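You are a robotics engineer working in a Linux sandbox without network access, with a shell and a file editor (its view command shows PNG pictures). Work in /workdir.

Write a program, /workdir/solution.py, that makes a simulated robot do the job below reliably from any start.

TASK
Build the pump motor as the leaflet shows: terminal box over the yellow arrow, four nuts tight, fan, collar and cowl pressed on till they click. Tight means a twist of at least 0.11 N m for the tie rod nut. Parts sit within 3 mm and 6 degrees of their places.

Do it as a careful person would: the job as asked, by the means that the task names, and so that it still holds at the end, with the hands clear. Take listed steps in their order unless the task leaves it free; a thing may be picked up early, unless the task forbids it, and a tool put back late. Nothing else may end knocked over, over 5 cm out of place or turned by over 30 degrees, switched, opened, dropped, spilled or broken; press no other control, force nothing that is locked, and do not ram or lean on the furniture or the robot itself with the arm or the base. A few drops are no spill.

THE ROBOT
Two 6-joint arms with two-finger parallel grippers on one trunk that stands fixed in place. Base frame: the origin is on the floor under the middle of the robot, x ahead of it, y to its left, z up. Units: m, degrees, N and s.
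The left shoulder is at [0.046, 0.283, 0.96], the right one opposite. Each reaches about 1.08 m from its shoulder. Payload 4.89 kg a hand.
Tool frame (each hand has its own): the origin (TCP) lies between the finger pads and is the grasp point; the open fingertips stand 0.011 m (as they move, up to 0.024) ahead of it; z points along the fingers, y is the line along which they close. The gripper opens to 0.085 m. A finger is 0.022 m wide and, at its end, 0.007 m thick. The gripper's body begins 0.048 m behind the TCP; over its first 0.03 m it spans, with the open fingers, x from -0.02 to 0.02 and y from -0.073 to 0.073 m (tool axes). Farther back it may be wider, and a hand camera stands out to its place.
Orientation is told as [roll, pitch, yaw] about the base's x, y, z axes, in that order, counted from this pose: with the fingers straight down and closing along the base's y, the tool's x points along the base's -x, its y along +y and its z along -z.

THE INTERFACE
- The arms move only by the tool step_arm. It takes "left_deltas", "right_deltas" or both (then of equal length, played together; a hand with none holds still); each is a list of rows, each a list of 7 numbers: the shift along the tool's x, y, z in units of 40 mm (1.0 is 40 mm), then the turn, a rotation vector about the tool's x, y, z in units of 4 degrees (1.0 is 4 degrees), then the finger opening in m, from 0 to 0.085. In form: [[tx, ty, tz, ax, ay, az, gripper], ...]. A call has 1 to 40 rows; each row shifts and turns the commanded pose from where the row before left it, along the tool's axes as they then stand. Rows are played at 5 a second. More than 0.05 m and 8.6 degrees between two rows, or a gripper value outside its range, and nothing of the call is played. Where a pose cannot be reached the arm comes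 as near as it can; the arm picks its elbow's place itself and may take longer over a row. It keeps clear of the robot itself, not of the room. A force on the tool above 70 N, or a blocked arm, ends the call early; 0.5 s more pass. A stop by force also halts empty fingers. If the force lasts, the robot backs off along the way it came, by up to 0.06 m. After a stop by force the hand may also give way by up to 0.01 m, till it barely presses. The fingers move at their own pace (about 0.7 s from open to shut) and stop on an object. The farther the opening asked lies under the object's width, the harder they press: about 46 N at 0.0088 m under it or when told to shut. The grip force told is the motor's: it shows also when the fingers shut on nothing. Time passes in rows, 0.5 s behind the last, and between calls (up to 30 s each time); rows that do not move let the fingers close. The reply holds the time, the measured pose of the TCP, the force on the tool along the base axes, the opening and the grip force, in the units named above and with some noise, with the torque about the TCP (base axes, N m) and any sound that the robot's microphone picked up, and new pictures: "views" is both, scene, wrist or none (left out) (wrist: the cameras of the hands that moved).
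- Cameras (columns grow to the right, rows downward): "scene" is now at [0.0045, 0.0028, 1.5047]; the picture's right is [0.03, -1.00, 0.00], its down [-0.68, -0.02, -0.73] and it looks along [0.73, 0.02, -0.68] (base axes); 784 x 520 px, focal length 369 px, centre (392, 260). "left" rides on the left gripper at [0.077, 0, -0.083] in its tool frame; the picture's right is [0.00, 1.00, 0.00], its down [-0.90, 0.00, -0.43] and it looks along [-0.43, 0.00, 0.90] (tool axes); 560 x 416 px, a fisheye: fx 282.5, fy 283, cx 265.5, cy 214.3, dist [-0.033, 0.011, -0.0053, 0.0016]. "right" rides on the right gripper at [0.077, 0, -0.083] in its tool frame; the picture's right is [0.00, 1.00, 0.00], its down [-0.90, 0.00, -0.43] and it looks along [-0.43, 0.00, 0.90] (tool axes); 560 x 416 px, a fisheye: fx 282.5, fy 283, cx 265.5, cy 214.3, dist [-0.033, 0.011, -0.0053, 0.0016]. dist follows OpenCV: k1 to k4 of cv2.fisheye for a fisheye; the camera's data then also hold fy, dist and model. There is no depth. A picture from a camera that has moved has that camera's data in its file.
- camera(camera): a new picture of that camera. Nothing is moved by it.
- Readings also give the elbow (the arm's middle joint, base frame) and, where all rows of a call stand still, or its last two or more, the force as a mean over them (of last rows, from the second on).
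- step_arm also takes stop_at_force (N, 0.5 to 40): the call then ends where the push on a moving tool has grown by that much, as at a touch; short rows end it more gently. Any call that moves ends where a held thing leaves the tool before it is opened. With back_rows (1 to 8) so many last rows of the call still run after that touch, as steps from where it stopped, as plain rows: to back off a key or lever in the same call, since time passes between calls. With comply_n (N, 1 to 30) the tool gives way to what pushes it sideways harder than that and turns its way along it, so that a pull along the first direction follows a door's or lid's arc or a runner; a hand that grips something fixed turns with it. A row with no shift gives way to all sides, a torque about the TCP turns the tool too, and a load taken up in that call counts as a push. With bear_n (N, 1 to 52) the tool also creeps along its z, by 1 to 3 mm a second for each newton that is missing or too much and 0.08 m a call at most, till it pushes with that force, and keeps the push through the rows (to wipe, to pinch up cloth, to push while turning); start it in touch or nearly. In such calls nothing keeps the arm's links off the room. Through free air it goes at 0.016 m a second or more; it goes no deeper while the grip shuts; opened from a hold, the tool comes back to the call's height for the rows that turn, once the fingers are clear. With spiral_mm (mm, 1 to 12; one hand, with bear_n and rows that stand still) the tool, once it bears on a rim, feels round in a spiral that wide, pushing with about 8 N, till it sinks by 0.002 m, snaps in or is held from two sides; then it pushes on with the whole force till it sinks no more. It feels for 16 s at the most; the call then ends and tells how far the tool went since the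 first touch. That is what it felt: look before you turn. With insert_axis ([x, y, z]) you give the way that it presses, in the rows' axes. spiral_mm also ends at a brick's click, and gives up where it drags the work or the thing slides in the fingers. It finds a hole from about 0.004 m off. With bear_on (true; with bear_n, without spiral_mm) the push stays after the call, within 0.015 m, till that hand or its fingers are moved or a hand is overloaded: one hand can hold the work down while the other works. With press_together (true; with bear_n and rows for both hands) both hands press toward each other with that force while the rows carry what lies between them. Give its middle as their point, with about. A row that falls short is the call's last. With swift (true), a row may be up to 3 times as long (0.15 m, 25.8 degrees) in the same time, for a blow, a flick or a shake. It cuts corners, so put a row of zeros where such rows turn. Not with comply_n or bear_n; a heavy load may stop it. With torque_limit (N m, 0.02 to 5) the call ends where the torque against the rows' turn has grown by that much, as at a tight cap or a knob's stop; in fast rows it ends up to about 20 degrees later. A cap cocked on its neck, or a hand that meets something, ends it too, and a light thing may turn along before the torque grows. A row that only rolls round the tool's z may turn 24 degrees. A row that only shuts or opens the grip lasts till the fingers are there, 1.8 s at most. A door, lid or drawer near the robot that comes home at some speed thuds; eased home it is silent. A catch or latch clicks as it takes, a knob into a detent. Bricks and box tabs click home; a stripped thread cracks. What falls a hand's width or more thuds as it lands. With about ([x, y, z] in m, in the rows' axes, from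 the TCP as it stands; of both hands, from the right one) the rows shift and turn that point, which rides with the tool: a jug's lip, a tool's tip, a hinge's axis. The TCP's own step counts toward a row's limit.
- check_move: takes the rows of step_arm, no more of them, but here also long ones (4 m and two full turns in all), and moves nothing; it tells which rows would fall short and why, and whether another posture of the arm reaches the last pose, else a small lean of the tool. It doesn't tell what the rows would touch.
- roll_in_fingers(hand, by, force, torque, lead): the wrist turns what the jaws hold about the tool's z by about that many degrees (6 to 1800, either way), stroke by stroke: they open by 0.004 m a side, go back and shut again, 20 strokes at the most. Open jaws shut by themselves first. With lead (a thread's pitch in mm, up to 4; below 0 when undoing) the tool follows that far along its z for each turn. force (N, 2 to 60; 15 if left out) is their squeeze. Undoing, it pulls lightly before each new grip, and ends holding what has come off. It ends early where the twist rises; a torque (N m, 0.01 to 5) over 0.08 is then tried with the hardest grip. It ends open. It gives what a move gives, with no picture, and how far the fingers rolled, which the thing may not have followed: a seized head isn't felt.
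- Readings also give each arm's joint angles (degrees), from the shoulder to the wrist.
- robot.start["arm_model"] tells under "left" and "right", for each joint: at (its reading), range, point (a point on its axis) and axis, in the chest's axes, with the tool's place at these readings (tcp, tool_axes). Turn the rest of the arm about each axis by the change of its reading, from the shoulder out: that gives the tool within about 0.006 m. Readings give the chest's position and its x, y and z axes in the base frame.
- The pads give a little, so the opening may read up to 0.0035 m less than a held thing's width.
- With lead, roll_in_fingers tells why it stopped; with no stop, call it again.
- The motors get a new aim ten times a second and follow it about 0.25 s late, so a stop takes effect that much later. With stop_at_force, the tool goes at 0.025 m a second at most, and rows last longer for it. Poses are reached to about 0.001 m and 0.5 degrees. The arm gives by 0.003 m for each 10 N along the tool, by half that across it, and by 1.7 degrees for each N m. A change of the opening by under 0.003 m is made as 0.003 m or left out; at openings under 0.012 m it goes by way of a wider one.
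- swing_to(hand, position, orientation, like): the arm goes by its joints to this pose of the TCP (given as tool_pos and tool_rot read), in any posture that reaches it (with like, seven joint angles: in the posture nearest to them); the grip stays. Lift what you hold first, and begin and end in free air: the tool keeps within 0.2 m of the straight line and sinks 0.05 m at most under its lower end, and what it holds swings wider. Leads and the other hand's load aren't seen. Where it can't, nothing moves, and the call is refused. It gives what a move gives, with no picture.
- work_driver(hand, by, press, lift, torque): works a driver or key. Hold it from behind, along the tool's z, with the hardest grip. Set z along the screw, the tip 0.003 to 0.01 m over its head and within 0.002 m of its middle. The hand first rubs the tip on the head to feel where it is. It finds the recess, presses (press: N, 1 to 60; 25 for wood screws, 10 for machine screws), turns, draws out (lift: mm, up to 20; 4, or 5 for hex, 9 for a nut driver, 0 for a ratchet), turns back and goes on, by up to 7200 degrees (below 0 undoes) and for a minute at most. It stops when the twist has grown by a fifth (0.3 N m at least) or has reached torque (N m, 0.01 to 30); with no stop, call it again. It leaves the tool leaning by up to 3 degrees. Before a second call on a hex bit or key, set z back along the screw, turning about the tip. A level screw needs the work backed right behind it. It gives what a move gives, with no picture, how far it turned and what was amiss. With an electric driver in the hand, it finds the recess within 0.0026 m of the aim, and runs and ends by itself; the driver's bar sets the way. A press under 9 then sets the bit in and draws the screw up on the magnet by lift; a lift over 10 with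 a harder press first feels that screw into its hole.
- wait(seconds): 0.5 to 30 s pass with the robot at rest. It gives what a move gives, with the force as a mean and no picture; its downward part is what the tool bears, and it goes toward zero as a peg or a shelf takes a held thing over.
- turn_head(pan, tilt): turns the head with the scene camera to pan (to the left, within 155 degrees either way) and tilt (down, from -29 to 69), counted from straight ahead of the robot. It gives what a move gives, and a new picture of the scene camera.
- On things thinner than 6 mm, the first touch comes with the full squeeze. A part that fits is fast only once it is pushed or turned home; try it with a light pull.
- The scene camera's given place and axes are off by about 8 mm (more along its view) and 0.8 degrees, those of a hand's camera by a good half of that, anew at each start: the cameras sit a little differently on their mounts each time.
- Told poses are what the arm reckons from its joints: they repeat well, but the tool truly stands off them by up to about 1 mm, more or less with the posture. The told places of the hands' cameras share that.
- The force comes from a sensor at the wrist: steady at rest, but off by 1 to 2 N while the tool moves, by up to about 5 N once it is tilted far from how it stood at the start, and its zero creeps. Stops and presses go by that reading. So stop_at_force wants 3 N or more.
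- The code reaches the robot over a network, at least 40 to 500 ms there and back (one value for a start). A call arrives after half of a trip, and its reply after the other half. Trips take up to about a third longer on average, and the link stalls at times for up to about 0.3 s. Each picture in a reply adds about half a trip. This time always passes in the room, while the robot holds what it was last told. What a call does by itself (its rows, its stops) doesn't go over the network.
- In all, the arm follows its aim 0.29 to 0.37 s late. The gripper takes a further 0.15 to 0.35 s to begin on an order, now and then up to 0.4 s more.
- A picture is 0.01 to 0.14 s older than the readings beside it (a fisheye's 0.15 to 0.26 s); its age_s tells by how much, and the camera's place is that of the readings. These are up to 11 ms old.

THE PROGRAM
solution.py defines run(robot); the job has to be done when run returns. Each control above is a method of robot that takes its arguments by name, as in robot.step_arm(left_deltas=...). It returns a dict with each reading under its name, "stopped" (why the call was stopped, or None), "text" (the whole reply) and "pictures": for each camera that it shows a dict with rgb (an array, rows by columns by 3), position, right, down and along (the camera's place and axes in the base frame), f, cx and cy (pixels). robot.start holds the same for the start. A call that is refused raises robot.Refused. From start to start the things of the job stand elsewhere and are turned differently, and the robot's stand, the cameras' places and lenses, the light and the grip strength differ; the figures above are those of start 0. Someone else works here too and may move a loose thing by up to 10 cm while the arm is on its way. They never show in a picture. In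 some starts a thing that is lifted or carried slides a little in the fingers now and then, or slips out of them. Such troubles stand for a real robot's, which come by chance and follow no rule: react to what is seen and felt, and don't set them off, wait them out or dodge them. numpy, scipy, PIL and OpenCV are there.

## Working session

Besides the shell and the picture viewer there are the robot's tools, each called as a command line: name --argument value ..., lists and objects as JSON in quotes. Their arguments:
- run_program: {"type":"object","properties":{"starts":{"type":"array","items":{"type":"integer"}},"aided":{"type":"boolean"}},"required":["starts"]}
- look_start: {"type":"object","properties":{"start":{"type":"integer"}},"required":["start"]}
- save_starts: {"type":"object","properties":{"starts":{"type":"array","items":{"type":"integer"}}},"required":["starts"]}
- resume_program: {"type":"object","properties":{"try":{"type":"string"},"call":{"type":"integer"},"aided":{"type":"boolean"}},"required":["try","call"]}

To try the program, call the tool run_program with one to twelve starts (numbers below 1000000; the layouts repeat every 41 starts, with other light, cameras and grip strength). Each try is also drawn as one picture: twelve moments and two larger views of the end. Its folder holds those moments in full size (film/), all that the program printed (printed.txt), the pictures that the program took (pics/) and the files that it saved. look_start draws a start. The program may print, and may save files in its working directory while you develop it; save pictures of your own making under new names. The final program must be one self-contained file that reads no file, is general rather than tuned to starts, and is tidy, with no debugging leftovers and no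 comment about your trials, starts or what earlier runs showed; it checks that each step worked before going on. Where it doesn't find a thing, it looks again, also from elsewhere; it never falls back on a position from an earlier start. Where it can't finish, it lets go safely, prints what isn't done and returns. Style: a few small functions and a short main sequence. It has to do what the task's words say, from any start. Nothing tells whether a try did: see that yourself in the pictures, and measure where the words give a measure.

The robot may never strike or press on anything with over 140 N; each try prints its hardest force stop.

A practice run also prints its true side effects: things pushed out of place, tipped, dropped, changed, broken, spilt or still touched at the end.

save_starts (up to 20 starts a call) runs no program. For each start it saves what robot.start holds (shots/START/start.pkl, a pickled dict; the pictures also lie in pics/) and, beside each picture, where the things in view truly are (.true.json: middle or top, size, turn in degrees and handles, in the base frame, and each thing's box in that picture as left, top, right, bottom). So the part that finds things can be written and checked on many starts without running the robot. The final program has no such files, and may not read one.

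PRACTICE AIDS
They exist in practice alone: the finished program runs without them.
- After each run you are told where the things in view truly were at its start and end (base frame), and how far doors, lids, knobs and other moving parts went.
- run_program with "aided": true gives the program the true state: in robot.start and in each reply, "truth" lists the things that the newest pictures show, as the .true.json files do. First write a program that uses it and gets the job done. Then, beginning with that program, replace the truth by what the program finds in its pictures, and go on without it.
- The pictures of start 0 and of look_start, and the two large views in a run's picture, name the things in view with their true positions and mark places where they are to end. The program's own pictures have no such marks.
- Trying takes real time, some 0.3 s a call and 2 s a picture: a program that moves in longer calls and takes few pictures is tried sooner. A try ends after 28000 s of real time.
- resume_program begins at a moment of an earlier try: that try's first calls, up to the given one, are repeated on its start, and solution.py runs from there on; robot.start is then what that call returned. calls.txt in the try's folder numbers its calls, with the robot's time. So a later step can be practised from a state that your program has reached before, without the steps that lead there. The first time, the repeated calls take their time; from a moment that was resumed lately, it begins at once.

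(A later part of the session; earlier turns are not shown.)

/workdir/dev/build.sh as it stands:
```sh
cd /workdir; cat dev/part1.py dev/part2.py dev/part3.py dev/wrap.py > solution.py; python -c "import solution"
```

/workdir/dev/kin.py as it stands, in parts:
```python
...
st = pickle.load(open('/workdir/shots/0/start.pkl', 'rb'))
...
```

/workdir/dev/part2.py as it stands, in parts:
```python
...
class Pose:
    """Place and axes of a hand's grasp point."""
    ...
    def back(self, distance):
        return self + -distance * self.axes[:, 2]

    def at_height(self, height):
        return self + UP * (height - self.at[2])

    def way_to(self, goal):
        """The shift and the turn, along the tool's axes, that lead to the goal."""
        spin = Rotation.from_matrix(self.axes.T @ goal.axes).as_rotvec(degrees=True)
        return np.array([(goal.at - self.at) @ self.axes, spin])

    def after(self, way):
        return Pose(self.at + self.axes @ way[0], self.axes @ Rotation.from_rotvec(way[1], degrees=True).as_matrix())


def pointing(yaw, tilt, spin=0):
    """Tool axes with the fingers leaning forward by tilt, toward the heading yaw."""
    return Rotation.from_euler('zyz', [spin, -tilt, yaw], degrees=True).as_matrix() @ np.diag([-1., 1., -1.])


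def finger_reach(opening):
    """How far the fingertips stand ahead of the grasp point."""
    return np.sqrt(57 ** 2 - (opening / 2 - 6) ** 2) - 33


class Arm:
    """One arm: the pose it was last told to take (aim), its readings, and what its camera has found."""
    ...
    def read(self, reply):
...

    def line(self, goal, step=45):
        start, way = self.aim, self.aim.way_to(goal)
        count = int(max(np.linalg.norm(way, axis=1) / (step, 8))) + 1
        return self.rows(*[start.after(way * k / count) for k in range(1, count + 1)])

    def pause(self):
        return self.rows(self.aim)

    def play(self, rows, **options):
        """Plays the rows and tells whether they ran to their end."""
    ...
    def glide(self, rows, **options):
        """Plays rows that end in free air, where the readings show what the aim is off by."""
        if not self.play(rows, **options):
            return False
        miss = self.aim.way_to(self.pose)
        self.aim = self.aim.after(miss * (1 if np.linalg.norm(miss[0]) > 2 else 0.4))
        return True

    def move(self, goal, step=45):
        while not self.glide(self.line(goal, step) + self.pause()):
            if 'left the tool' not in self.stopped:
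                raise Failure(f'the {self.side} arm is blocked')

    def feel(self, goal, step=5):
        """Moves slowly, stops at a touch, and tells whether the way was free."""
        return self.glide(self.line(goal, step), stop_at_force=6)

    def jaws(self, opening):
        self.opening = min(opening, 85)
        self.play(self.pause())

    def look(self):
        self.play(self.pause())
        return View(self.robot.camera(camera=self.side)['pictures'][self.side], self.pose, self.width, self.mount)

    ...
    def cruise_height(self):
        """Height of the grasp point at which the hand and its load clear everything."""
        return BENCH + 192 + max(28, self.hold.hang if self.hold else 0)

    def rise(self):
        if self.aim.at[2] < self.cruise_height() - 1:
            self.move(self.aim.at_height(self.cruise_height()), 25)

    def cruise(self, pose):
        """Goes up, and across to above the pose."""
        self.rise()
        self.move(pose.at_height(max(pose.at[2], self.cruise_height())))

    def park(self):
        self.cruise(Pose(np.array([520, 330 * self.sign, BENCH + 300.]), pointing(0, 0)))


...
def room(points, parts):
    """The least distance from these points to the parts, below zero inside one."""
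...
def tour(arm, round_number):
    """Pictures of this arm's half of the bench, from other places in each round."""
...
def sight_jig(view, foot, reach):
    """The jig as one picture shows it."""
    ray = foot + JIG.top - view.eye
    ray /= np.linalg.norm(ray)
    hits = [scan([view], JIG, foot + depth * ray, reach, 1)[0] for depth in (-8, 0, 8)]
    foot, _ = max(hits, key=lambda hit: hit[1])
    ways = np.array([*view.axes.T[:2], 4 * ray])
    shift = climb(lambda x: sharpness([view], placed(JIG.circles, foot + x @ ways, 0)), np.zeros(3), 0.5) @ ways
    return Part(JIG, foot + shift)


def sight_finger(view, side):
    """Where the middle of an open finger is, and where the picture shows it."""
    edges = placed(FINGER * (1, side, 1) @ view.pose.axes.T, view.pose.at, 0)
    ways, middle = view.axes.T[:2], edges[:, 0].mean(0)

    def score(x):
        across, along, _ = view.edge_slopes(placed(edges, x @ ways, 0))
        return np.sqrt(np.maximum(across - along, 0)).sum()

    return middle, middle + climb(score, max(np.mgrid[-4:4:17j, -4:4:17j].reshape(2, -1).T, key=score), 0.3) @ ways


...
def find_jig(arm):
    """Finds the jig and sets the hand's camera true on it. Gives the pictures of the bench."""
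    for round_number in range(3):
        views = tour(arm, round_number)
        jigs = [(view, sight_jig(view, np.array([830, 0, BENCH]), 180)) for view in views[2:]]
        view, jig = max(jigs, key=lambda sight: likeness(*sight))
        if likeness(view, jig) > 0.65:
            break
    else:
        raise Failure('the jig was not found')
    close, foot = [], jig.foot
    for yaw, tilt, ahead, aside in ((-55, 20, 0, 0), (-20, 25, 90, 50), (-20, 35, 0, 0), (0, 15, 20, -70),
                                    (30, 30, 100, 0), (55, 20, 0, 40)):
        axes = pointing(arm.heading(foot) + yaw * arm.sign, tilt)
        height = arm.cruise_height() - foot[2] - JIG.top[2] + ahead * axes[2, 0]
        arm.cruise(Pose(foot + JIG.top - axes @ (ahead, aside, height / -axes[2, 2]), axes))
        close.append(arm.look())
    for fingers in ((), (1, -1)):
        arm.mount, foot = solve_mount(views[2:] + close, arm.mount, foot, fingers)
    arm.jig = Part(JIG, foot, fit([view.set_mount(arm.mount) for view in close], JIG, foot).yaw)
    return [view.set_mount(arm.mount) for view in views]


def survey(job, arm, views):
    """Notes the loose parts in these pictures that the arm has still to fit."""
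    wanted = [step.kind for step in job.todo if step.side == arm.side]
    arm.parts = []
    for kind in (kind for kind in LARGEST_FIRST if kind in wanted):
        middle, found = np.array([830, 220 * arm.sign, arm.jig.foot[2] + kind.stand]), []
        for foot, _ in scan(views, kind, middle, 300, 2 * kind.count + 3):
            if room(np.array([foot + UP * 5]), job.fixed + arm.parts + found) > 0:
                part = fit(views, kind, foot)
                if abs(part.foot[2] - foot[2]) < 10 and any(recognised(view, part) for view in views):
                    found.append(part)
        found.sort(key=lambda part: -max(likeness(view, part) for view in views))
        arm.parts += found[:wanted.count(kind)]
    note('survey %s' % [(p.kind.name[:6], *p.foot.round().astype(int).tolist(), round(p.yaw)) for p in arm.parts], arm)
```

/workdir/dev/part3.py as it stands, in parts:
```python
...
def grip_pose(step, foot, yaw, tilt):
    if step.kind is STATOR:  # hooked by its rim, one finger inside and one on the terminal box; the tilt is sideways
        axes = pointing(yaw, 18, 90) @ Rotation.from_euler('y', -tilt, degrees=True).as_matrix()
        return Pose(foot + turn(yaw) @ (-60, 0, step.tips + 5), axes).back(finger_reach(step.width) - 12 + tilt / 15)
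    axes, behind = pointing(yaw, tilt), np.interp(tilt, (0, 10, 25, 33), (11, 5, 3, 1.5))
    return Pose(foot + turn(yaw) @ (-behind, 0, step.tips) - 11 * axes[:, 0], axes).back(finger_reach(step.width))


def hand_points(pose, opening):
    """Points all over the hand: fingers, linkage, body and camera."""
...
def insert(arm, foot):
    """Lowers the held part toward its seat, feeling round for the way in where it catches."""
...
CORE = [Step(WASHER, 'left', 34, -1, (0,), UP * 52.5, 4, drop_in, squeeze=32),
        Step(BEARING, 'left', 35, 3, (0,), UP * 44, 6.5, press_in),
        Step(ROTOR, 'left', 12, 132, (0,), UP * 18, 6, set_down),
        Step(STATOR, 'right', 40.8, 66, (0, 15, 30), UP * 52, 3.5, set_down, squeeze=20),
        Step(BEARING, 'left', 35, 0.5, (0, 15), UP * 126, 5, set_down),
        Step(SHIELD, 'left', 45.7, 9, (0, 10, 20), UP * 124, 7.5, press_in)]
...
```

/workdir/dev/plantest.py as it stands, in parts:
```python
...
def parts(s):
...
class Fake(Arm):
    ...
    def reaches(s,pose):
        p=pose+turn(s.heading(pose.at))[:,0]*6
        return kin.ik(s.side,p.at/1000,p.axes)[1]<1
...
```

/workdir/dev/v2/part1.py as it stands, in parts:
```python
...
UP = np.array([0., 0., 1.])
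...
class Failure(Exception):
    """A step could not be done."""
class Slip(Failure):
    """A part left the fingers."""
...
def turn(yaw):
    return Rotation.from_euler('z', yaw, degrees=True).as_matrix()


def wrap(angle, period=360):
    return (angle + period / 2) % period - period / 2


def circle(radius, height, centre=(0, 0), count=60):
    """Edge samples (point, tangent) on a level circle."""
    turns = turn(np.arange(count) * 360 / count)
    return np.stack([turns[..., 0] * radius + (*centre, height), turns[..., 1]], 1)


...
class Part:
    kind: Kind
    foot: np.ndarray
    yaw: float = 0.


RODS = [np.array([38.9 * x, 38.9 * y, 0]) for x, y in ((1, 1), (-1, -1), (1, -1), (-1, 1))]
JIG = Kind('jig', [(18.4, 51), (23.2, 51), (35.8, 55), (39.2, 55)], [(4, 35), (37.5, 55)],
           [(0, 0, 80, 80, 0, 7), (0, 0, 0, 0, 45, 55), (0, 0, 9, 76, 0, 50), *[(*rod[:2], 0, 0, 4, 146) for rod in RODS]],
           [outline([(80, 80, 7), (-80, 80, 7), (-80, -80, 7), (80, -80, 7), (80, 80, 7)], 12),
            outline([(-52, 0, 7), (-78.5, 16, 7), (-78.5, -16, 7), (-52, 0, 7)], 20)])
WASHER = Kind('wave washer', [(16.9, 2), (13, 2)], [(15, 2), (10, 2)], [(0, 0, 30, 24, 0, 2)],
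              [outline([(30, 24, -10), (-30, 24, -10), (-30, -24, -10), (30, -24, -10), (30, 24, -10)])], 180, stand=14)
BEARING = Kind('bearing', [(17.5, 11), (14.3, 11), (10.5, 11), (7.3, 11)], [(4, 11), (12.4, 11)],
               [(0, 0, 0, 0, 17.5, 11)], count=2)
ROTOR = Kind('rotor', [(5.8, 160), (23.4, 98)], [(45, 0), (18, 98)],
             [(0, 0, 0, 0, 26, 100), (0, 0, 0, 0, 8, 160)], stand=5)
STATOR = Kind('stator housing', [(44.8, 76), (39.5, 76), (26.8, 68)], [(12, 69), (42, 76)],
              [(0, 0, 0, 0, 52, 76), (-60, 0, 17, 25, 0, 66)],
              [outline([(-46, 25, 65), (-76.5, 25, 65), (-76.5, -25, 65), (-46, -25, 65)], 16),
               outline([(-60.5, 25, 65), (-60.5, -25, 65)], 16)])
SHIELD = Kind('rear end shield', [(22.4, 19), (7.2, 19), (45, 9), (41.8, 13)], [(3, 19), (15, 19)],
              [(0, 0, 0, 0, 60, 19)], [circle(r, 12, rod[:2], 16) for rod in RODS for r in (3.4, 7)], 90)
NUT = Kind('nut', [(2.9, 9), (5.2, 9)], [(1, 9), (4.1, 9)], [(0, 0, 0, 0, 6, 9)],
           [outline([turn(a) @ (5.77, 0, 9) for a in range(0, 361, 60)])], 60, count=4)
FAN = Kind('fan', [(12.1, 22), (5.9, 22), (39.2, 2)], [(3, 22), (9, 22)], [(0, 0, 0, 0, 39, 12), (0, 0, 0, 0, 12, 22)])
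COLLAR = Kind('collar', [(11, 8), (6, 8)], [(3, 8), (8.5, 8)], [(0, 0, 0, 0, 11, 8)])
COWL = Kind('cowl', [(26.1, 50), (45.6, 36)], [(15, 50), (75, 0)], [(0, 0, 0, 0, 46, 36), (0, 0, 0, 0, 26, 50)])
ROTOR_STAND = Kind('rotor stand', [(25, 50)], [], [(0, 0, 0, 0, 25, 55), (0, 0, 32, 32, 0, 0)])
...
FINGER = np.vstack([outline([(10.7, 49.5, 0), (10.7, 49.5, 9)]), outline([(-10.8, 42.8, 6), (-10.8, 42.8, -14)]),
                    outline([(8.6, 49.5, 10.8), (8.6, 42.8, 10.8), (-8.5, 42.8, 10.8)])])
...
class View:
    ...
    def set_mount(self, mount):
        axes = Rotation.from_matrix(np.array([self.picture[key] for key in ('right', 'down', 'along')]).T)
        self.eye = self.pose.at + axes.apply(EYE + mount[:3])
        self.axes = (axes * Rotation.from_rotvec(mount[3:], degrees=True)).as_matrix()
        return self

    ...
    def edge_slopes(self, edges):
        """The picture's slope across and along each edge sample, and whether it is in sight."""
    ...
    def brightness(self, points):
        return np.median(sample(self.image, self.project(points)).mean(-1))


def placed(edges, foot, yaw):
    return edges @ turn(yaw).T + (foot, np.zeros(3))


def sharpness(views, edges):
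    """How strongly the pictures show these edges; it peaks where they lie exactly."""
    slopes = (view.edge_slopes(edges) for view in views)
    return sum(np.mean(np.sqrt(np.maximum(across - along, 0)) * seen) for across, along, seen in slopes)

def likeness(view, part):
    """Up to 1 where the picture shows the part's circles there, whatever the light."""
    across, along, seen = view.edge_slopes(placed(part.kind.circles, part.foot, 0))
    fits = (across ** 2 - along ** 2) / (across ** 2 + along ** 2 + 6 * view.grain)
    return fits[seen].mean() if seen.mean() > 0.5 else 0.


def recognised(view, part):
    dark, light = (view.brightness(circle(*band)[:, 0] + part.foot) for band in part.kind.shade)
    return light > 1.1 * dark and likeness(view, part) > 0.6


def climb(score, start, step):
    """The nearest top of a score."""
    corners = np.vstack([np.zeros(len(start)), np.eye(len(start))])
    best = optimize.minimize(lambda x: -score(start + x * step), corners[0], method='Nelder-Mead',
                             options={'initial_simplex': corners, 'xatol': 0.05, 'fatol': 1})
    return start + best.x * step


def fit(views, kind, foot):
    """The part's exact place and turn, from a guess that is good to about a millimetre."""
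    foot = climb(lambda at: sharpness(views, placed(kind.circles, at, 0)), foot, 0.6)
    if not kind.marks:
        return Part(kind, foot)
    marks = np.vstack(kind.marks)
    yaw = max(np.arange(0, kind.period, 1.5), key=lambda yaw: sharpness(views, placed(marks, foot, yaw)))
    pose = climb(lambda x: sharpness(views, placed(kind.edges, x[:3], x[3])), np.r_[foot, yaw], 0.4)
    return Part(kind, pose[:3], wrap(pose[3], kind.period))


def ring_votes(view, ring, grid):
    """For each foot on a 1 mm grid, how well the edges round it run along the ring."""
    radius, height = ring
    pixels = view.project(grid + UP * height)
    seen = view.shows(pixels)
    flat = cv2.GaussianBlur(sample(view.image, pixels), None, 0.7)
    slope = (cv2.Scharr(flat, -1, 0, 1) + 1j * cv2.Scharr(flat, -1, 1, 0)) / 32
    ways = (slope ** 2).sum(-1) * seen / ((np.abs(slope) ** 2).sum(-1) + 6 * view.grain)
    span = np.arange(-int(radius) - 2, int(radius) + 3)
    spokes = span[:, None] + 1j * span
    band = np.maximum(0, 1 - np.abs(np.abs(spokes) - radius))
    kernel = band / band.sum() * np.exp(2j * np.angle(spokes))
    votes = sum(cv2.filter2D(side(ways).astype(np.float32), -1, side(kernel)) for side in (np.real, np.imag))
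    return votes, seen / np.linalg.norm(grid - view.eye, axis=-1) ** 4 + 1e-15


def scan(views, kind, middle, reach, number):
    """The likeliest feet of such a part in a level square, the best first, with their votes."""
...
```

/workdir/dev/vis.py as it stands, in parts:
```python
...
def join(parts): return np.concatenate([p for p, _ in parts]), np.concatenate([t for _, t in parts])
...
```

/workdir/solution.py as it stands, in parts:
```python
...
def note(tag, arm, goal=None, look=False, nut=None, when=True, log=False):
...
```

```bash
cd /workdir; cat > dev/t.py <<'E'
import sys; sys.path.insert(0,'/workdir/dev')
from plantest import *
a=Fake('right'); fixed=[a.jig,Part(ROTOR,a.jig.foot+UP*18)]
for s in (15,5,21,18):
    P=parts(s); st=[p for p in P if p.kind is STATOR][0]
    for t in (0,15,22,30,38,45):
        g=grip_pose(CORE[3],st.foot,st.yaw,t)
        print(s,t,[round(room(hand_points(g.back(b),53),fixed+[p for p in P if p is not st])) for b in (0,45)],a.reaches(g),a.reaches(g.at_height(1015)),end=' | ')
    print()
for s in (33,36,28):
    print(s,[(p.kind.name[:3],*p.foot[:2].astype(int).tolist(),round(p.yaw)) for p in parts(s) if p.kind in (NUT,FAN,COLLAR,COWL)])
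E
python dev/t.py
```

```text
15 0 [-2, -3] False False | 15 15 [-3, -4] True True | 15 22 [-4, -1] True True | 15 30 [-3, 4] True True | 15 38 [-2, 11] True True | 15 45 [-2, 14] True True | 
5 0 [-4, 3] True False | 5 15 [6, 7] True True | 5 22 [7, 7] True True | 5 30 [8, 11] True True | 5 38 [9, 23] True True | 5 45 [8, 29] True True | 
21 0 [-3, 1] False False | 21 15 [14, 22] True True | 21 22 [21, 31] True True | 21 30 [27, 40] True True | 21 38 [30, 44] True True | 21 45 [33, 44] True True | 
18 0 [13, 15] True False | 18 15 [22, 24] True True | 18 22 [21, 29] True True | 18 30 [19, 36] True True | 18 38 [20, 33] True True | 18 45 [18, 33] True True | 
33 [('nut', 760, -20, -21), ('nut', 754, -123, -20), ('nut', 679, -192, -23), ('nut', 628, -150, 3), ('fan', 817, -312, 6), ('col', 870, -384, -14), ('cow', 1010, -295, 10)]
36 [('nut', 756, 1, -29), ('nut', 703, -137, -12), ('nut', 815, -222, -28), ('nut', 618, -223, -24), ('fan', 904, -309, -6), ('col', 850, -236, -3), ('cow', 1029, -302, 15)]
28 [('nut', 748, -33, -16), ('nut', 671, -144, -2), ('nut', 738, -228, -28), ('fan', 861, -378, 23), ('col', 799, -290, 5), ('cow', 1004, -217, -4)]
```

```bash
cd /workdir; cat > dev/t.py <<'E'
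import sys; sys.path.insert(0,'/workdir/dev')
from plantest import *
a=Fake('right'); fixed=[a.jig,Part(ROTOR,a.jig.foot+UP*18)]
for s in (15,):
    P=parts(s); st=[p for p in P if p.kind is STATOR][0]
    for t in (-40,-30,-20,45,55):
        g=grip_pose(CORE[3],st.foot,st.yaw,t); j=grip_pose(CORE[3],a.jig.foot+UP*52,0,t)
        print(s,t,[round(room(hand_points(g.back(b),53),fixed+[p for p in P if p is not st])) for b in (0,45)],a.reaches(g),a.reaches(g.at_height(1015)),a.reaches(j),a.reaches(j.at_height(1015)))
    g=grip_pose(CORE[3],st.foot,st.yaw,40); pts=hand_points(g,53)
    r=np.array([room(p[None],fixed) for p in pts]); 
    for i in np.argsort(r)[:6]: print(r[i].round(1),((pts[i]-g.at)@g.axes).round(),(pts[i]-a.jig.foot).round())
E
python dev/t.py
```

```text
15 -40 [6, 7] False False False False
15 -30 [2, 6] False False True False
15 -20 [-2, 6] False False True True
15 45 [-2, 14] True True True True
15 55 [4, 19] True True True True
-3.0 [-15.  49. -15.] [ 40. -38.  85.]
-0.9 [-15.  49. -21.] [ 36. -41.  90.]
-0.1 [ -9.  49. -15.] [ 38. -43.  82.]
1.1 [-15.  43. -21.] [ 41. -44.  91.]
1.2 [-15.  55. -15.] [ 35. -35.  84.]
1.3 [ -9.  54. -15.] [ 34. -40.  80.]
```

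```bash
cd /workdir; python - <<'E'
p=open('dev/part1.py').read()
p=p.replace('''def wrap(angle, period=360):''','''def tip(lean):
    return Rotation.from_rotvec([*lean, 0], degrees=True).as_matrix()


def wrap(angle, period=360):''')
p=p.replace('''    foot: np.ndarray
    yaw: float = 0.
''','''    foot: np.ndarray
    yaw: float = 0.
    lean: tuple = (0, 0)  # about the base's x and y

    def placed(self, edges):
        """These edge samples of its shape, in the base frame."""
        return edges @ (tip(self.lean) @ turn(self.yaw)).T + (self.foot, np.zeros(3))
''')
p=p.replace('''def placed(edges, foot, yaw):
    return edges @ turn(yaw).T + (foot, np.zeros(3))


def sharpness(views, edges):
    """How strongly the pictures show these edges; it peaks where they lie exactly."""
    slopes = (view.edge_slopes(edges) for view in views)
''','''def sharpness(views, part, edges):
    """How strongly the pictures show these edges of the part; it peaks where they lie exactly."""
    edges = part.placed(edges)
    slopes = (view.edge_slopes(edges) for view in views)
''')
p=p.replace("view.edge_slopes(placed(part.kind.circles, part.foot, 0))","view.edge_slopes(part.placed(part.kind.circles))")
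p=p.replace("view.brightness(circle(*band)[:, 0] + part.foot) for band","view.brightness(part.placed(circle(*band))[:, 0]) for band")
old=p[p.index("def fit(views, kind, foot):"):p.index("def ring_votes")]
new='''def fit_lean(views, part):
    """The place and lean of a part that may lie askew."""
    def leaning(x):
        return Part(part.kind, x[:3] - tip(x[3:]) @ part.kind.top, 0, x[3:])

    def score(x):
        return sharpness(views, leaning(x), part.kind.circles)

    leans = [(0, 0), *(turn(np.arange(0, 360, 60))[:, :2, 0] * 9)]
    steps = np.array([0.8, 0.8, 1.5, 3, 3])
    return leaning(max((climb(score, np.r_[part.foot + part.kind.top, lean], steps) for lean in leans), key=score))


def fit(views, part):
    """The part's exact place and turn, from a guess that is good to about a millimetre."""
    def score(edges, foot, yaw=0):
        return sharpness(views, replace(part, foot=foot, yaw=yaw), edges)

    kind = part.kind
    foot = climb(lambda at: score(kind.circles, at), part.foot, 0.6)
    if not kind.marks:
        return replace(part, foot=foot)
    yaw = max(np.arange(0, kind.period, 1.5), key=lambda yaw: score(np.vstack(kind.marks), foot, yaw))
    pose = climb(lambda x: score(kind.edges, x[:3], x[3]), np.r_[foot, yaw], 0.4)
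    return replace(part, foot=pose[:3], yaw=wrap(pose[3], kind.period))


'''
p=p.replace(old,new)
p=p.replace("(0, 0, 0, 0, 45, 55), (0, 0, 9, 76, 0, 50)","(0, 0, 0, 0, 45, 51), (0, 0, 9, 76, 0, 50)")
open('dev/part1.py','w').write(p)

p=open('dev/part2.py').read()
p=p.replace("sharpness([view], placed(JIG.circles, foot + x @ ways, 0))","sharpness([view], Part(JIG, foot + x @ ways), JIG.circles)")
p=p.replace("edges = placed(FINGER * (1, side, 1) @ view.pose.axes.T, view.pose.at, 0)","edges = FINGER * (1, side, 1) @ view.pose.axes.T + (view.pose.at, np.zeros(3))")
p=p.replace("view.edge_slopes(placed(edges, x @ ways, 0))","view.edge_slopes(edges + (x @ ways, np.zeros(3)))")
p=p.replace("fit([view.set_mount(arm.mount) for view in close], JIG, foot).yaw","fit([view.set_mount(arm.mount) for view in close], Part(JIG, foot)).yaw")
old=p[p.index("    def line(self, goal, step=45):"):p.index("    def pause(self):")]
new='''    def line(self, goal, step=45, eased=False):
        start, way = self.aim, self.aim.way_to(goal)
        count = int(max(np.linalg.norm(way, axis=1) / (step, 8)) * (1.6 if eased else 1)) + 1
        shares = np.arange(1, count + 1) / count
        return self.rows(*[start.after(way * share) for share in (np.sin(shares * np.pi / 2) ** 2 if eased else shares)])

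'''
p=p.replace(old,new)
p=p.replace("self.glide(self.line(goal, step) + self.pause())","self.glide(self.line(goal, step, eased=bool(self.hold)) + self.pause())")
old=p[p.index("def survey(job, arm, views):"):]
new='''def survey(job, arm, views):
    """Notes the loose parts in these pictures that the arm has still to fit."""
    wanted = [step.kind for step in job.todo if step.side == arm.side]
    arm.parts = []
    for kind in (kind for kind in LARGEST_FIRST if kind in wanted):
        middle, found = np.array([830, 220 * arm.sign, arm.jig.foot[2] + kind.stand]), []
        for foot, _ in scan(views, kind, middle, 300, 2 * kind.count + 3):
            part = fit(views, Part(kind, foot))
            apart = room(np.array([part.foot + kind.top - 3 * UP]), job.fixed + arm.parts + found) > 0
            if apart and abs(part.foot[2] - foot[2]) < 10 and any(recognised(view, part) for view in views):
                found.append(part)
        found.sort(key=lambda part: -max(likeness(view, part) for view in views))
        arm.parts += found[:wanted.count(kind)]
    note('survey ' + ' '.join('%s(%d %d %d %d)' % (p.kind.name[:3], *p.foot.round(), p.yaw) for p in arm.parts), arm)


def find_fallen(arm, seat):
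    """The part as it lies on the jig near its seat, or None."""
    arm.rise()
    views = []
    for yaw, ahead in ((-40, 0), (0, 30), (40, 0)):
        axes = pointing(arm.heading(seat.foot) + yaw, 20)
        arm.cruise(Pose(seat.foot + axes @ (-ahead, 0, (seat.foot[2] - arm.cruise_height() - 20) / -axes[2, 2]), axes))
        views.append(arm.look())
    hits = [scan(views, seat.kind, seat.foot + UP * height, 20, 1)[0] for height in range(-12, 45, 3)]
    part = fit(views, fit_lean(views, Part(seat.kind, max(hits, key=lambda hit: hit[1])[0])))
    note('fallen %s y%.1f lean %s like %s rec %s' % ((part.foot - seat.foot).round(1), part.yaw, np.round(part.lean, 1), [round(float(likeness(v, part)), 2) for v in views], [bool(recognised(v, part)) for v in views]), arm)
    return part if sum(recognised(view, part) for view in views) > 1 else None
'''
p=p.replace(old,new); open('dev/part2.py','w').write(p)
E
cat > dev/part3.py <<'E'


# ---------------------------------------------------------------- gripping

LAST_LOOK = 45  # how far short of a grip the hand stops to measure the part


@dataclass(eq=False)
class Step:
    """How a part is gripped and where it goes."""
    kind: Kind
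    side: str
    width: float  # between the pads
    tips: float  # height of the pads' lowest corner above the part's foot
    tilts: tuple  # leans of the fingers, the best first
    seat: np.ndarray  # place of the part's foot on the jig
    slack: float  # how far above that it may stop and still be on its way in
    force: float = 0  # with which it is pushed before it is let go
    finish: callable = None  # then brings it home, and tells whether it is
    squeeze: float = 0  # opening asked for while it is held


@dataclass
class Hold:
    """A grip: the part as it lay, and the hand's pose, heading, tilt and opening on it."""
    step: Step
    part: Part
    pose: Pose
    yaw: float
    tilt: float
    width: float = 0

    @property
    def hang(self):
        return self.pose.at[2] - self.part.foot[2]

    def pose_at(self, foot, yaw):
        """The pose, with the hand at this heading, that puts the part's foot there, upright."""
        turned = turn(yaw - self.yaw) @ tip(self.part.lean).T
        return Pose(foot + turned @ (self.pose.at - self.part.foot), turned @ self.pose.axes)


def grip_pose(step, part, yaw, tilt):
    if step.kind is STATOR:  # hooked by its rim, one finger inside and one on the terminal box; the tilt is sideways
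        axes = pointing(yaw, 18, 90) @ Rotation.from_euler('y', -tilt, degrees=True).as_matrix()
        tips = turn(yaw) @ (-60, 0, step.tips + 5) + (12 - tilt / 15) * axes[:, 2]
    else:
        axes = pointing(yaw, tilt)
        tips = turn(yaw) @ (-np.interp(tilt, (0, 10, 25, 33), (11, 5, 3, 1.5)), 0, step.tips) - 11 * axes[:, 0]
    return Pose(part.foot + tip(part.lean) @ tips, tip(part.lean) @ axes).back(finger_reach(step.width))


def hand_points(pose, opening):
    """Points all over the hand: fingers, linkage, body and camera."""
    half, end = opening / 2, finger_reach(opening)
    boxes = [(-11, 11, half, half + 7, end - 12, end), (-11, 11, half, half + 14, -22, end - 12),
             (-15, 15, half, half + 28, -45, -22), (-19, 19, 0, max(62, half + 28), -95, -45),
             (-38, 38, 0, 38, -200, -95), (38, 98, 0, 22, -115, -83)]
    points = np.vstack([np.mgrid[x0:x1:6j, y0:y1:6j, z0:z1:6j].reshape(3, -1).T for x0, x1, y0, y1, z0, z1 in boxes])
    return np.vstack([points, points * (1, -1, 1)]) @ pose.axes.T + pose.at


def grip_headings(arm, part):
    heading = arm.heading(part.foot)
    if part.kind in (STATOR, WASHER, NUT):
        return [yaw for yaw in part.yaw + part.kind.period * np.arange(-3, 4) if abs(yaw - heading) < 100]
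    return heading + np.arange(-90, 91, 15)


def plan_grip(job, arm, step, tried):
    """The part of this kind and the grip on it that leave the hand the most room."""
    plans = []
    for part in (part for part in arm.parts if part.kind is step.kind):
        others = job.fixed + [other for other in arm.parts if other is not part]
        for rank, tilt in enumerate(step.tilts):
            for yaw in grip_headings(arm, part):
                pose = grip_pose(step, part, yaw, tilt)
                clear = min(room(hand_points(pose.back(back), step.width + 12), others) for back in (0, LAST_LOOK))
                misses = sum(np.linalg.norm(part.foot - old.part.foot) < 10 and abs(yaw - old.yaw) < 25 for old in tried)
                merit = min(clear, 15) - abs(yaw - arm.heading(part.foot)) / 20 - 5 * rank - 8 * misses
                if clear > -2:
                    plans.append((merit, Hold(step, part, pose, yaw, tilt)))
    for _, plan in sorted(plans, key=lambda plan: -plan[0]):
        if arm.reaches(plan.pose) and arm.reaches(plan.pose.at_height(arm.cruise_height())):
            return plan
    return None


def inspect(arm, part, pose):
    """Measures a part from above and again close up. None where it is no longer there."""
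    views = []
    arm.cruise(pose)
    while len(views) < 2:
        if views and not arm.feel(pose):
            return None
        views.append(arm.look())
        if not any(part.lean):
            part = replace(part, foot=scan(views[-1:], part.kind, part.foot, 8, 1)[0][0])
            if likeness(views[-1], part) < 0.45:
                return None
    part = fit(views, part)
    if any(likeness(view, part) < 0.55 for view in views):
        return None
    too_low = arm.jig.foot[2] + part.kind.stand - part.foot[2]
    if abs(too_low) < 4:  # the bench's height tells the depth as well as the pictures do
        ray = part.foot + part.kind.top - views[-1].eye
        part.foot += ray / ray[2] * too_low / 2
    return part


def release(arm, step):
    arm.hold = None
    arm.jaws(step.width + 8)
    arm.move(arm.aim.back(12), 6)


def take(arm, plan):
    """Measures the planned part close up, grips it, and tells whether it is in the fingers."""
    step = plan.step
    arm.rise()
    arm.jaws(step.width + 12)
    part = inspect(arm, plan.part, plan.pose.back(LAST_LOOK))
    if part is None:
        return False
    yaw = min(grip_headings(arm, part), key=lambda yaw: abs(yaw - plan.yaw))
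    pose = grip_pose(step, part, yaw, plan.tilt)
    arm.move(pose.back(LAST_LOOK - 10))
    arm.feel(pose, 4)
    note('touch %.1f' % (arm.pose.at[2] - pose.at[2]), arm, when=bool(arm.stopped))
    if arm.pose.at[2] > pose.at[2] + 2.5:
        return False
    arm.jaws(step.squeeze)
    if abs(arm.width - step.width) > 1.5:
        release(arm, step)
        return False
    part.foot += pose.axes[:, 1] * pose.way_to(arm.pose)[0, 1]  # the fingers draw it to their middle
    arm.hold = Hold(step, part, arm.pose, yaw, plan.tilt, arm.width)
    arm.parts.remove(plan.part)
    note('gripped tilt %d' % plan.tilt, arm)
    arm.move(arm.aim + UP * 20, 10)
    return True


def fetch(job, arm, step):
    """Picks up a part for this step, and looks round again where it is not to be had."""
    tried = []
    for round_number in range(5):
        plan = plan_grip(job, arm, step, tried)
        if plan:
            if take(arm, plan):
                return
            tried.append(plan)
        note('miss %s' % (plan and (plan.part.foot.round(), round(plan.yaw)),), arm)
        survey(job, arm, tour(arm, round_number))
    raise Failure(f'no {step.kind.name} could be picked up')


def carry(arm, goal):
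    """Brings the held part to above the goal."""
    if arm.hold.step.kind is not ROTOR:
        arm.cruise(goal)
        return
    height = arm.jig.foot[2] + 67 + arm.hold.hang  # too long to lift over the tie rods, it passes between two of them
    gates = [arm.jig.foot + turn(arm.jig.yaw + angle)[:, 0] * 125 for angle in (0, 90, 180, 270)]
    gate = min(gates, key=lambda gate: np.linalg.norm(gate - arm.hold.part.foot))
    arm.move(arm.aim.at_height(height), 15)
    if np.linalg.norm((goal.at - arm.aim.at)[:2]) > 50:
        arm.move(Pose(gate, goal.axes).at_height(height), 20)
    if not arm.feel(goal.at_height(height)):
        raise Failure('the rotor does not pass between the tie rods')


def put_back(arm):
    """Sets the held part down where it was taken."""
    hold = arm.hold
    carry(arm, hold.pose)
    arm.feel(hold.pose, 3)
    release(arm, hold.step)
    arm.parts.append(hold.part)


# ---------------------------------------------------------------- fitting

SEARCH = [np.zeros(3)] + [turn(angle + 30 * (size > 2))[:, 0] * size
                          for size in (1.1, 2.2) for angle in (0, 180, 60, 240, 120, 300)]
KEYED = (STATOR, SHIELD)  # the terminal box goes over the arrow, the ears over the tie rods


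def placing_heading(arm, foot):
    hold, heading = arm.hold, arm.heading(foot)
    if hold.step.kind in KEYED:
        return heading + wrap(hold.yaw - hold.part.yaw + arm.jig.yaw - heading, hold.step.kind.period)
    return arm.jig.yaw if arm.side == 'left' else heading


def insert(arm, foot):
    """Lowers the held part toward its seat, feeling round for the way in where it catches."""
    yaw = placing_heading(arm, foot)
    goal = arm.hold.pose_at(foot, yaw)
    carry(arm, goal)
    for offset in SEARCH:
        spot = goal + turn(yaw) @ offset
        arm.move(spot.at_height(arm.aim.at[2]))
        if arm.aim.at[2] < goal.at[2] + 14 or arm.feel(spot + UP * 10, 4):
            arm.feel(spot, 1.5)
        note('lowered', arm, goal)
        if arm.pose.at[2] < goal.at[2] + arm.hold.step.slack:
            return True
        arm.move(arm.pose + UP * 4)
    return False


def push(arm, force):
    """Presses straight down till this force is reached or something clicks, and eases off."""
    start, rest = arm.aim, arm.force[2]
    for _ in range(20):
        if arm.force[2] - rest > force or arm.clicked:
            break
        arm.play(arm.line(arm.aim + UP * -3) + arm.pause())
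    note('pushed %s' % arm.clicked, arm, start)
    arm.move(start.at_height(arm.pose.at[2] + 0.5), 8)


def press_top(arm, step, part):
    """Presses on the part with the fingertips, and tells by their height whether it is home."""
    tips = replace(step, width=24 if step.width > 40 else 14, tips=step.kind.top[2])
    goal = grip_pose(tips, part, *((arm.jig.yaw, 0) if arm.side == 'left' else (arm.heading(part.foot), 25)))
    arm.cruise(goal + UP * 20)
    arm.jaws(tips.width)
    arm.move(goal + UP * 20)
    arm.feel(goal + UP * -2, 2)
    push(arm, 40 if arm.side == 'left' else 55)
    note('pressed', arm, goal)
    return arm.pose.at[2] < goal.at[2] + 2


def click_on(arm, step, part):
    if not arm.clicked:
        press_top(arm, step, part)
    return arm.clicked


def look_in(arm, step, part):
    """Looks whether the washer lies on the floor of its pocket."""
    floor = part.foot - UP * 10.5
    for back in (35, 95):
        arm.move(grip_pose(step, part, arm.jig.yaw, 0).back(back), 15)
        view = arm.look()
        seen = Part(WASHER, scan([view], WASHER, floor, 2, 1)[0][0])
        note('washer %s %.2f' % ((seen.foot - floor).round(1), likeness(view, seen)), arm)
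        if recognised(view, seen):
            return True
    return False


# ---------------------------------------------------------------- nuts

PITCH = 1


def nut_pose(nut, yaw):
    return grip_pose(replace(NUTS[0], tips=3), nut, yaw, NUTS[0].tilts[0])


def reach_nut(arm, nut):
    """Sets the open fingers round a nut on its tie rod. The nut's yaw is the hand's heading on it."""
    pose = nut_pose(nut, nut.yaw)
    if np.linalg.norm(arm.aim.at - pose.at) > 40:
        arm.cruise(pose.back(20))
    arm.jaws(18)
    arm.move(pose.back(20))
    arm.feel(pose)


def swing(arm, nut, yaw, pace, turning):
    """Rows that swing the fingers round a nut to this heading, following the thread where they turn it."""
    rows, count = [], int(np.ceil(abs(yaw - nut.yaw) / pace - 0.01))
    for step in np.diff(np.linspace(nut.yaw, yaw, count + 1)):
        nut.yaw += step
        nut.foot = nut.foot + UP * turning * PITCH * step / 360
        rows += arm.rows(nut_pose(nut, nut.yaw))
    return rows


def run_down(arm, step, nut):
    """Spins the nut down its thread, to just short of the shield."""
    heading = nut.yaw = arm.heading(nut.foot)
    nut.foot = nut.foot - UP * 0.5
    reach_nut(arm, nut)
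    for stroke in range(17):
        arm.opening = 16
        rows = arm.pause() + swing(arm, nut, heading + 60, 24, False) + arm.pause()
        arm.opening = 0
        rows += arm.pause() + swing(arm, nut, heading - 60, 20, True) + arm.pause()
        if not arm.play(rows, swift=True) or arm.width < step.width - 1.5:
            release(arm, step)
            raise Slip('a nut did not stay on its tie rod')
        nut.foot[:2] += 0.05 * arm.force[:2]  # the sideways push shows where the tie rod truly is
        note('stroke %s' % nut.foot.round(1), arm, nut=nut, when=stroke == 16)
    release(arm, step)
    return True


def twist(arm, nut):
    """The mean twist about the nut's axis."""
    readings = []
    for _ in range(4):
        arm.read(arm.robot.wait(seconds=0.5))
        readings.append(arm.torque[2] + np.cross(arm.pose.at - nut.foot, arm.force)[2] / 1000)
    return np.mean(readings)


def tighten(arm, nut):
    """Turns a nut till its corners begin to force the jaws apart, and measures the twist that it then bears."""
    heading = arm.heading(nut.foot)
    for _ in range(8):
        nut.yaw = heading + 30 + wrap(nut.yaw - heading - 30, 60)
        reach_nut(arm, nut)
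        arm.jaws(0)
        narrowest = arm.width
        note('%.1f' % narrowest, arm, log=True)
        while nut.yaw > heading - 60 and abs(arm.width - narrowest) < 0.7:
            arm.play(swing(arm, nut, nut.yaw - 6, 6, True))
            narrowest = np.clip(arm.width, NUTS[0].width - 0.5, narrowest)
            note('%d' % (10 * arm.width - 100), arm, log=True)
        nut.yaw += 6 * (arm.width > narrowest + 0.7)  # the nut lags behind jaws that it forces apart
        loaded = twist(arm, nut)
        note('F%s' % arm.force.round().tolist(), arm, log=True)
        arm.jaws(18)
        borne = loaded - twist(arm, nut)
        note('twist %.2f yaw %d' % (borne, nut.yaw), arm, nut=nut)
        arm.move(arm.aim.back(20))
        if borne > 0.13:
            return
    raise Failure('a nut does not get tight')


# ---------------------------------------------------------------- the job

CORE = [Step(WASHER, 'left', 34, -1, (0,), UP * 52.5, 4, 0, look_in, squeeze=32),
        Step(BEARING, 'left', 35, 3, (0,), UP * 44, 6.5, 14, press_top),
        Step(ROTOR, 'left', 12, 132, (0,), UP * 18, 6, 14),
        Step(STATOR, 'right', 40.8, 66, (0, 15, 30, 45), UP * 52, 3.5, 14, squeeze=20),
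        Step(BEARING, 'left', 35, 1, (0, 15), UP * 126, 5, 14),
        Step(SHIELD, 'left', 45.7, 9, (0, 10, 20), UP * 124, 7.5, 14, press_top)]
NUTS = [Step(NUT, 'right', 10, 1.5, (33,), rod + UP * 142, 1.3, 0, run_down) for rod in RODS]
TOP = [Step(FAN, 'right', 24, 12, (25,), UP * 146, 5, 42, click_on),
       Step(COLLAR, 'right', 22, 1.5, (25,), UP * 168.5, 4, 42, click_on),
       Step(COWL, 'right', 52, 35, (30, 38), UP * 133, 6, 42, click_on)]


class Job:
    """The two arms, the one at work, the steps still to do and what stands fixed on the bench."""

    def __init__(self, robot):
        self.arms = {side: Arm(robot, side) for side in ('left', 'right')}
        self.arm, self.todo, self.fixed = self.arms['right'], CORE + NUTS + TOP, []

    def use(self, side):
        """The arm of this side, with the other one out of its way."""
        if self.arm.side != side:
            self.arm.park()
            self.arm = self.arms[side]
        return self.arm


def look_round(job):
    for side in ('right', 'left'):
        arm = job.use(side)
        views = find_jig(arm)
        job.fixed = [arm.jig]
        note('jig %s %.1f' % (arm.jig.foot.round(1), arm.jig.yaw), arm)
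        survey(job, arm, views)
        job.fixed += [Part(ROTOR_STAND, part.foot) for part in arm.parts if part.kind is ROTOR]


def bring(job, arm, step, seat):
    """Fetches a part, sets it on its way in and lets go. One that does not go in is put back."""
    fetch(job, arm, step)
    if not insert(arm, seat.foot):
        put_back(arm)
        return False
    arm.hold = None
    if step.force:
        push(arm, step.force)
    release(arm, step)
    return True


def trace(job, arm, step, seat):
    """Looks for a part that got away, and tells whether it fell into its place."""
    survey(job, arm, tour(arm, 0))
    on_bench = sum(part.kind is step.kind for part in arm.parts)
    fallen = on_bench < sum(todo.kind is step.kind for todo in job.todo) and find_fallen(arm, seat)
    if not fallen:
        return False
    off = fallen.foot - seat.foot
    turned = step.kind in KEYED and abs(wrap(fallen.yaw - seat.yaw, step.kind.period)) > 3
    if np.hypot(*off[:2]) < 2.5 and off[2] < step.slack and np.hypot(*fallen.lean) < 4 and not turned:
        return True
    arm.parts = [fallen] + [part for part in arm.parts if part.kind is not step.kind]
    return False


def mount(job, step):
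    """Fits a part. One that gets away or does not go in is taken up anew."""
    arm, lost = job.use(step.side), False
    for _ in range(6):
        seat, arm.clicked = Part(step.kind, arm.jig.foot + turn(arm.jig.yaw) @ step.seat, arm.jig.yaw), False
        try:
            if (lost and trace(job, arm, step, seat)) or bring(job, arm, step, seat):
                if not step.finish or step.finish(arm, step, seat):
                    job.fixed.append(seat)
                    job.todo.remove(step)
                    return seat
                raise Slip(f'the {step.kind.name} is not home')
            lost = False
        except Slip as slip:
            print(f'Looking again: {slip}.')
            note('SLIP', arm)
            lost = True
    raise Failure(f'the {step.kind.name} could not be fitted')


def build(job):
    look_round(job)
    for step in CORE:
        mount(job, step)
    nuts = [mount(job, step) for step in NUTS]
    for nut in nuts + nuts:  # crosswise, and all once more
        tighten(job.arm, nut)
    for step in TOP:
        mount(job, step)


def run(robot):
    job = Job(robot)
    try:
        build(job)
        print('Done: the motor is built.')
    except (Failure, robot.Refused) as trouble:
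        print(f'Not done: {trouble}. Still to fit:', ', '.join(step.kind.name for step in job.todo))
    try:
        if job.arm.hold:
            put_back(job.arm)
        job.arm.park()
    except (Failure, robot.Refused) as trouble:
        print(f'The hand could not be taken clear: {trouble}.')
E
cat > dev/quick.py <<'E'

for _s in NUTS: _s.finish = None
tighten = lambda arm, nut: None
E
sh dev/build.sh; cat dev/quick.py >> solution.py; python -m pyflakes solution.py 2>/dev/null | head; cat dev/cases.py | head -40
```

```text
import sys, pickle, glob, numpy as np
sys.path.insert(0, '/workdir')
import solution as S
out = []
for d in sorted(glob.glob('runs/029_*')):
    log = pickle.load(open(d + '/log.pkl','rb'))
    for side in ('left', 'right'):
        es = [e for e in log if e['side'] == side]
        cal = [e for e in es if e['tag'] in ('survey', 'cal')]
        views = [S.View(e['pic'], np.zeros(6)) for e in cal]
        mount, foot = np.zeros(6), np.array([850., 40, 740])
        for _ in range(2): mount, foot = S.solve_mount(views[2:], mount, foot)
        sights = [(i, *S.sight_jig(v.set_mount(mount), foot, 25)) for i, v in enumerate(views) if i >= 2]
        seen = [(i, (at + S.JIG.top - views[i].eye) @ views[i].axes) for i, at, like in sights if like > 0.55]
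        out.append(dict(run=d, side=side, mount=mount, foot=foot, cal=cal, seen=seen, parts=[e for e in es if e['tag'][:3] in ('far', 'nea')]))
        print(d, side, mount.round(2), foot.round(1), len(seen), np.mean([e['R'].T @ (np.array(e['pic']['position']) - e['p']) for e in cal], 0).round(4)*1000, flush=True)
pickle.dump(out, open('dev/cases.pkl', 'wb'))
```

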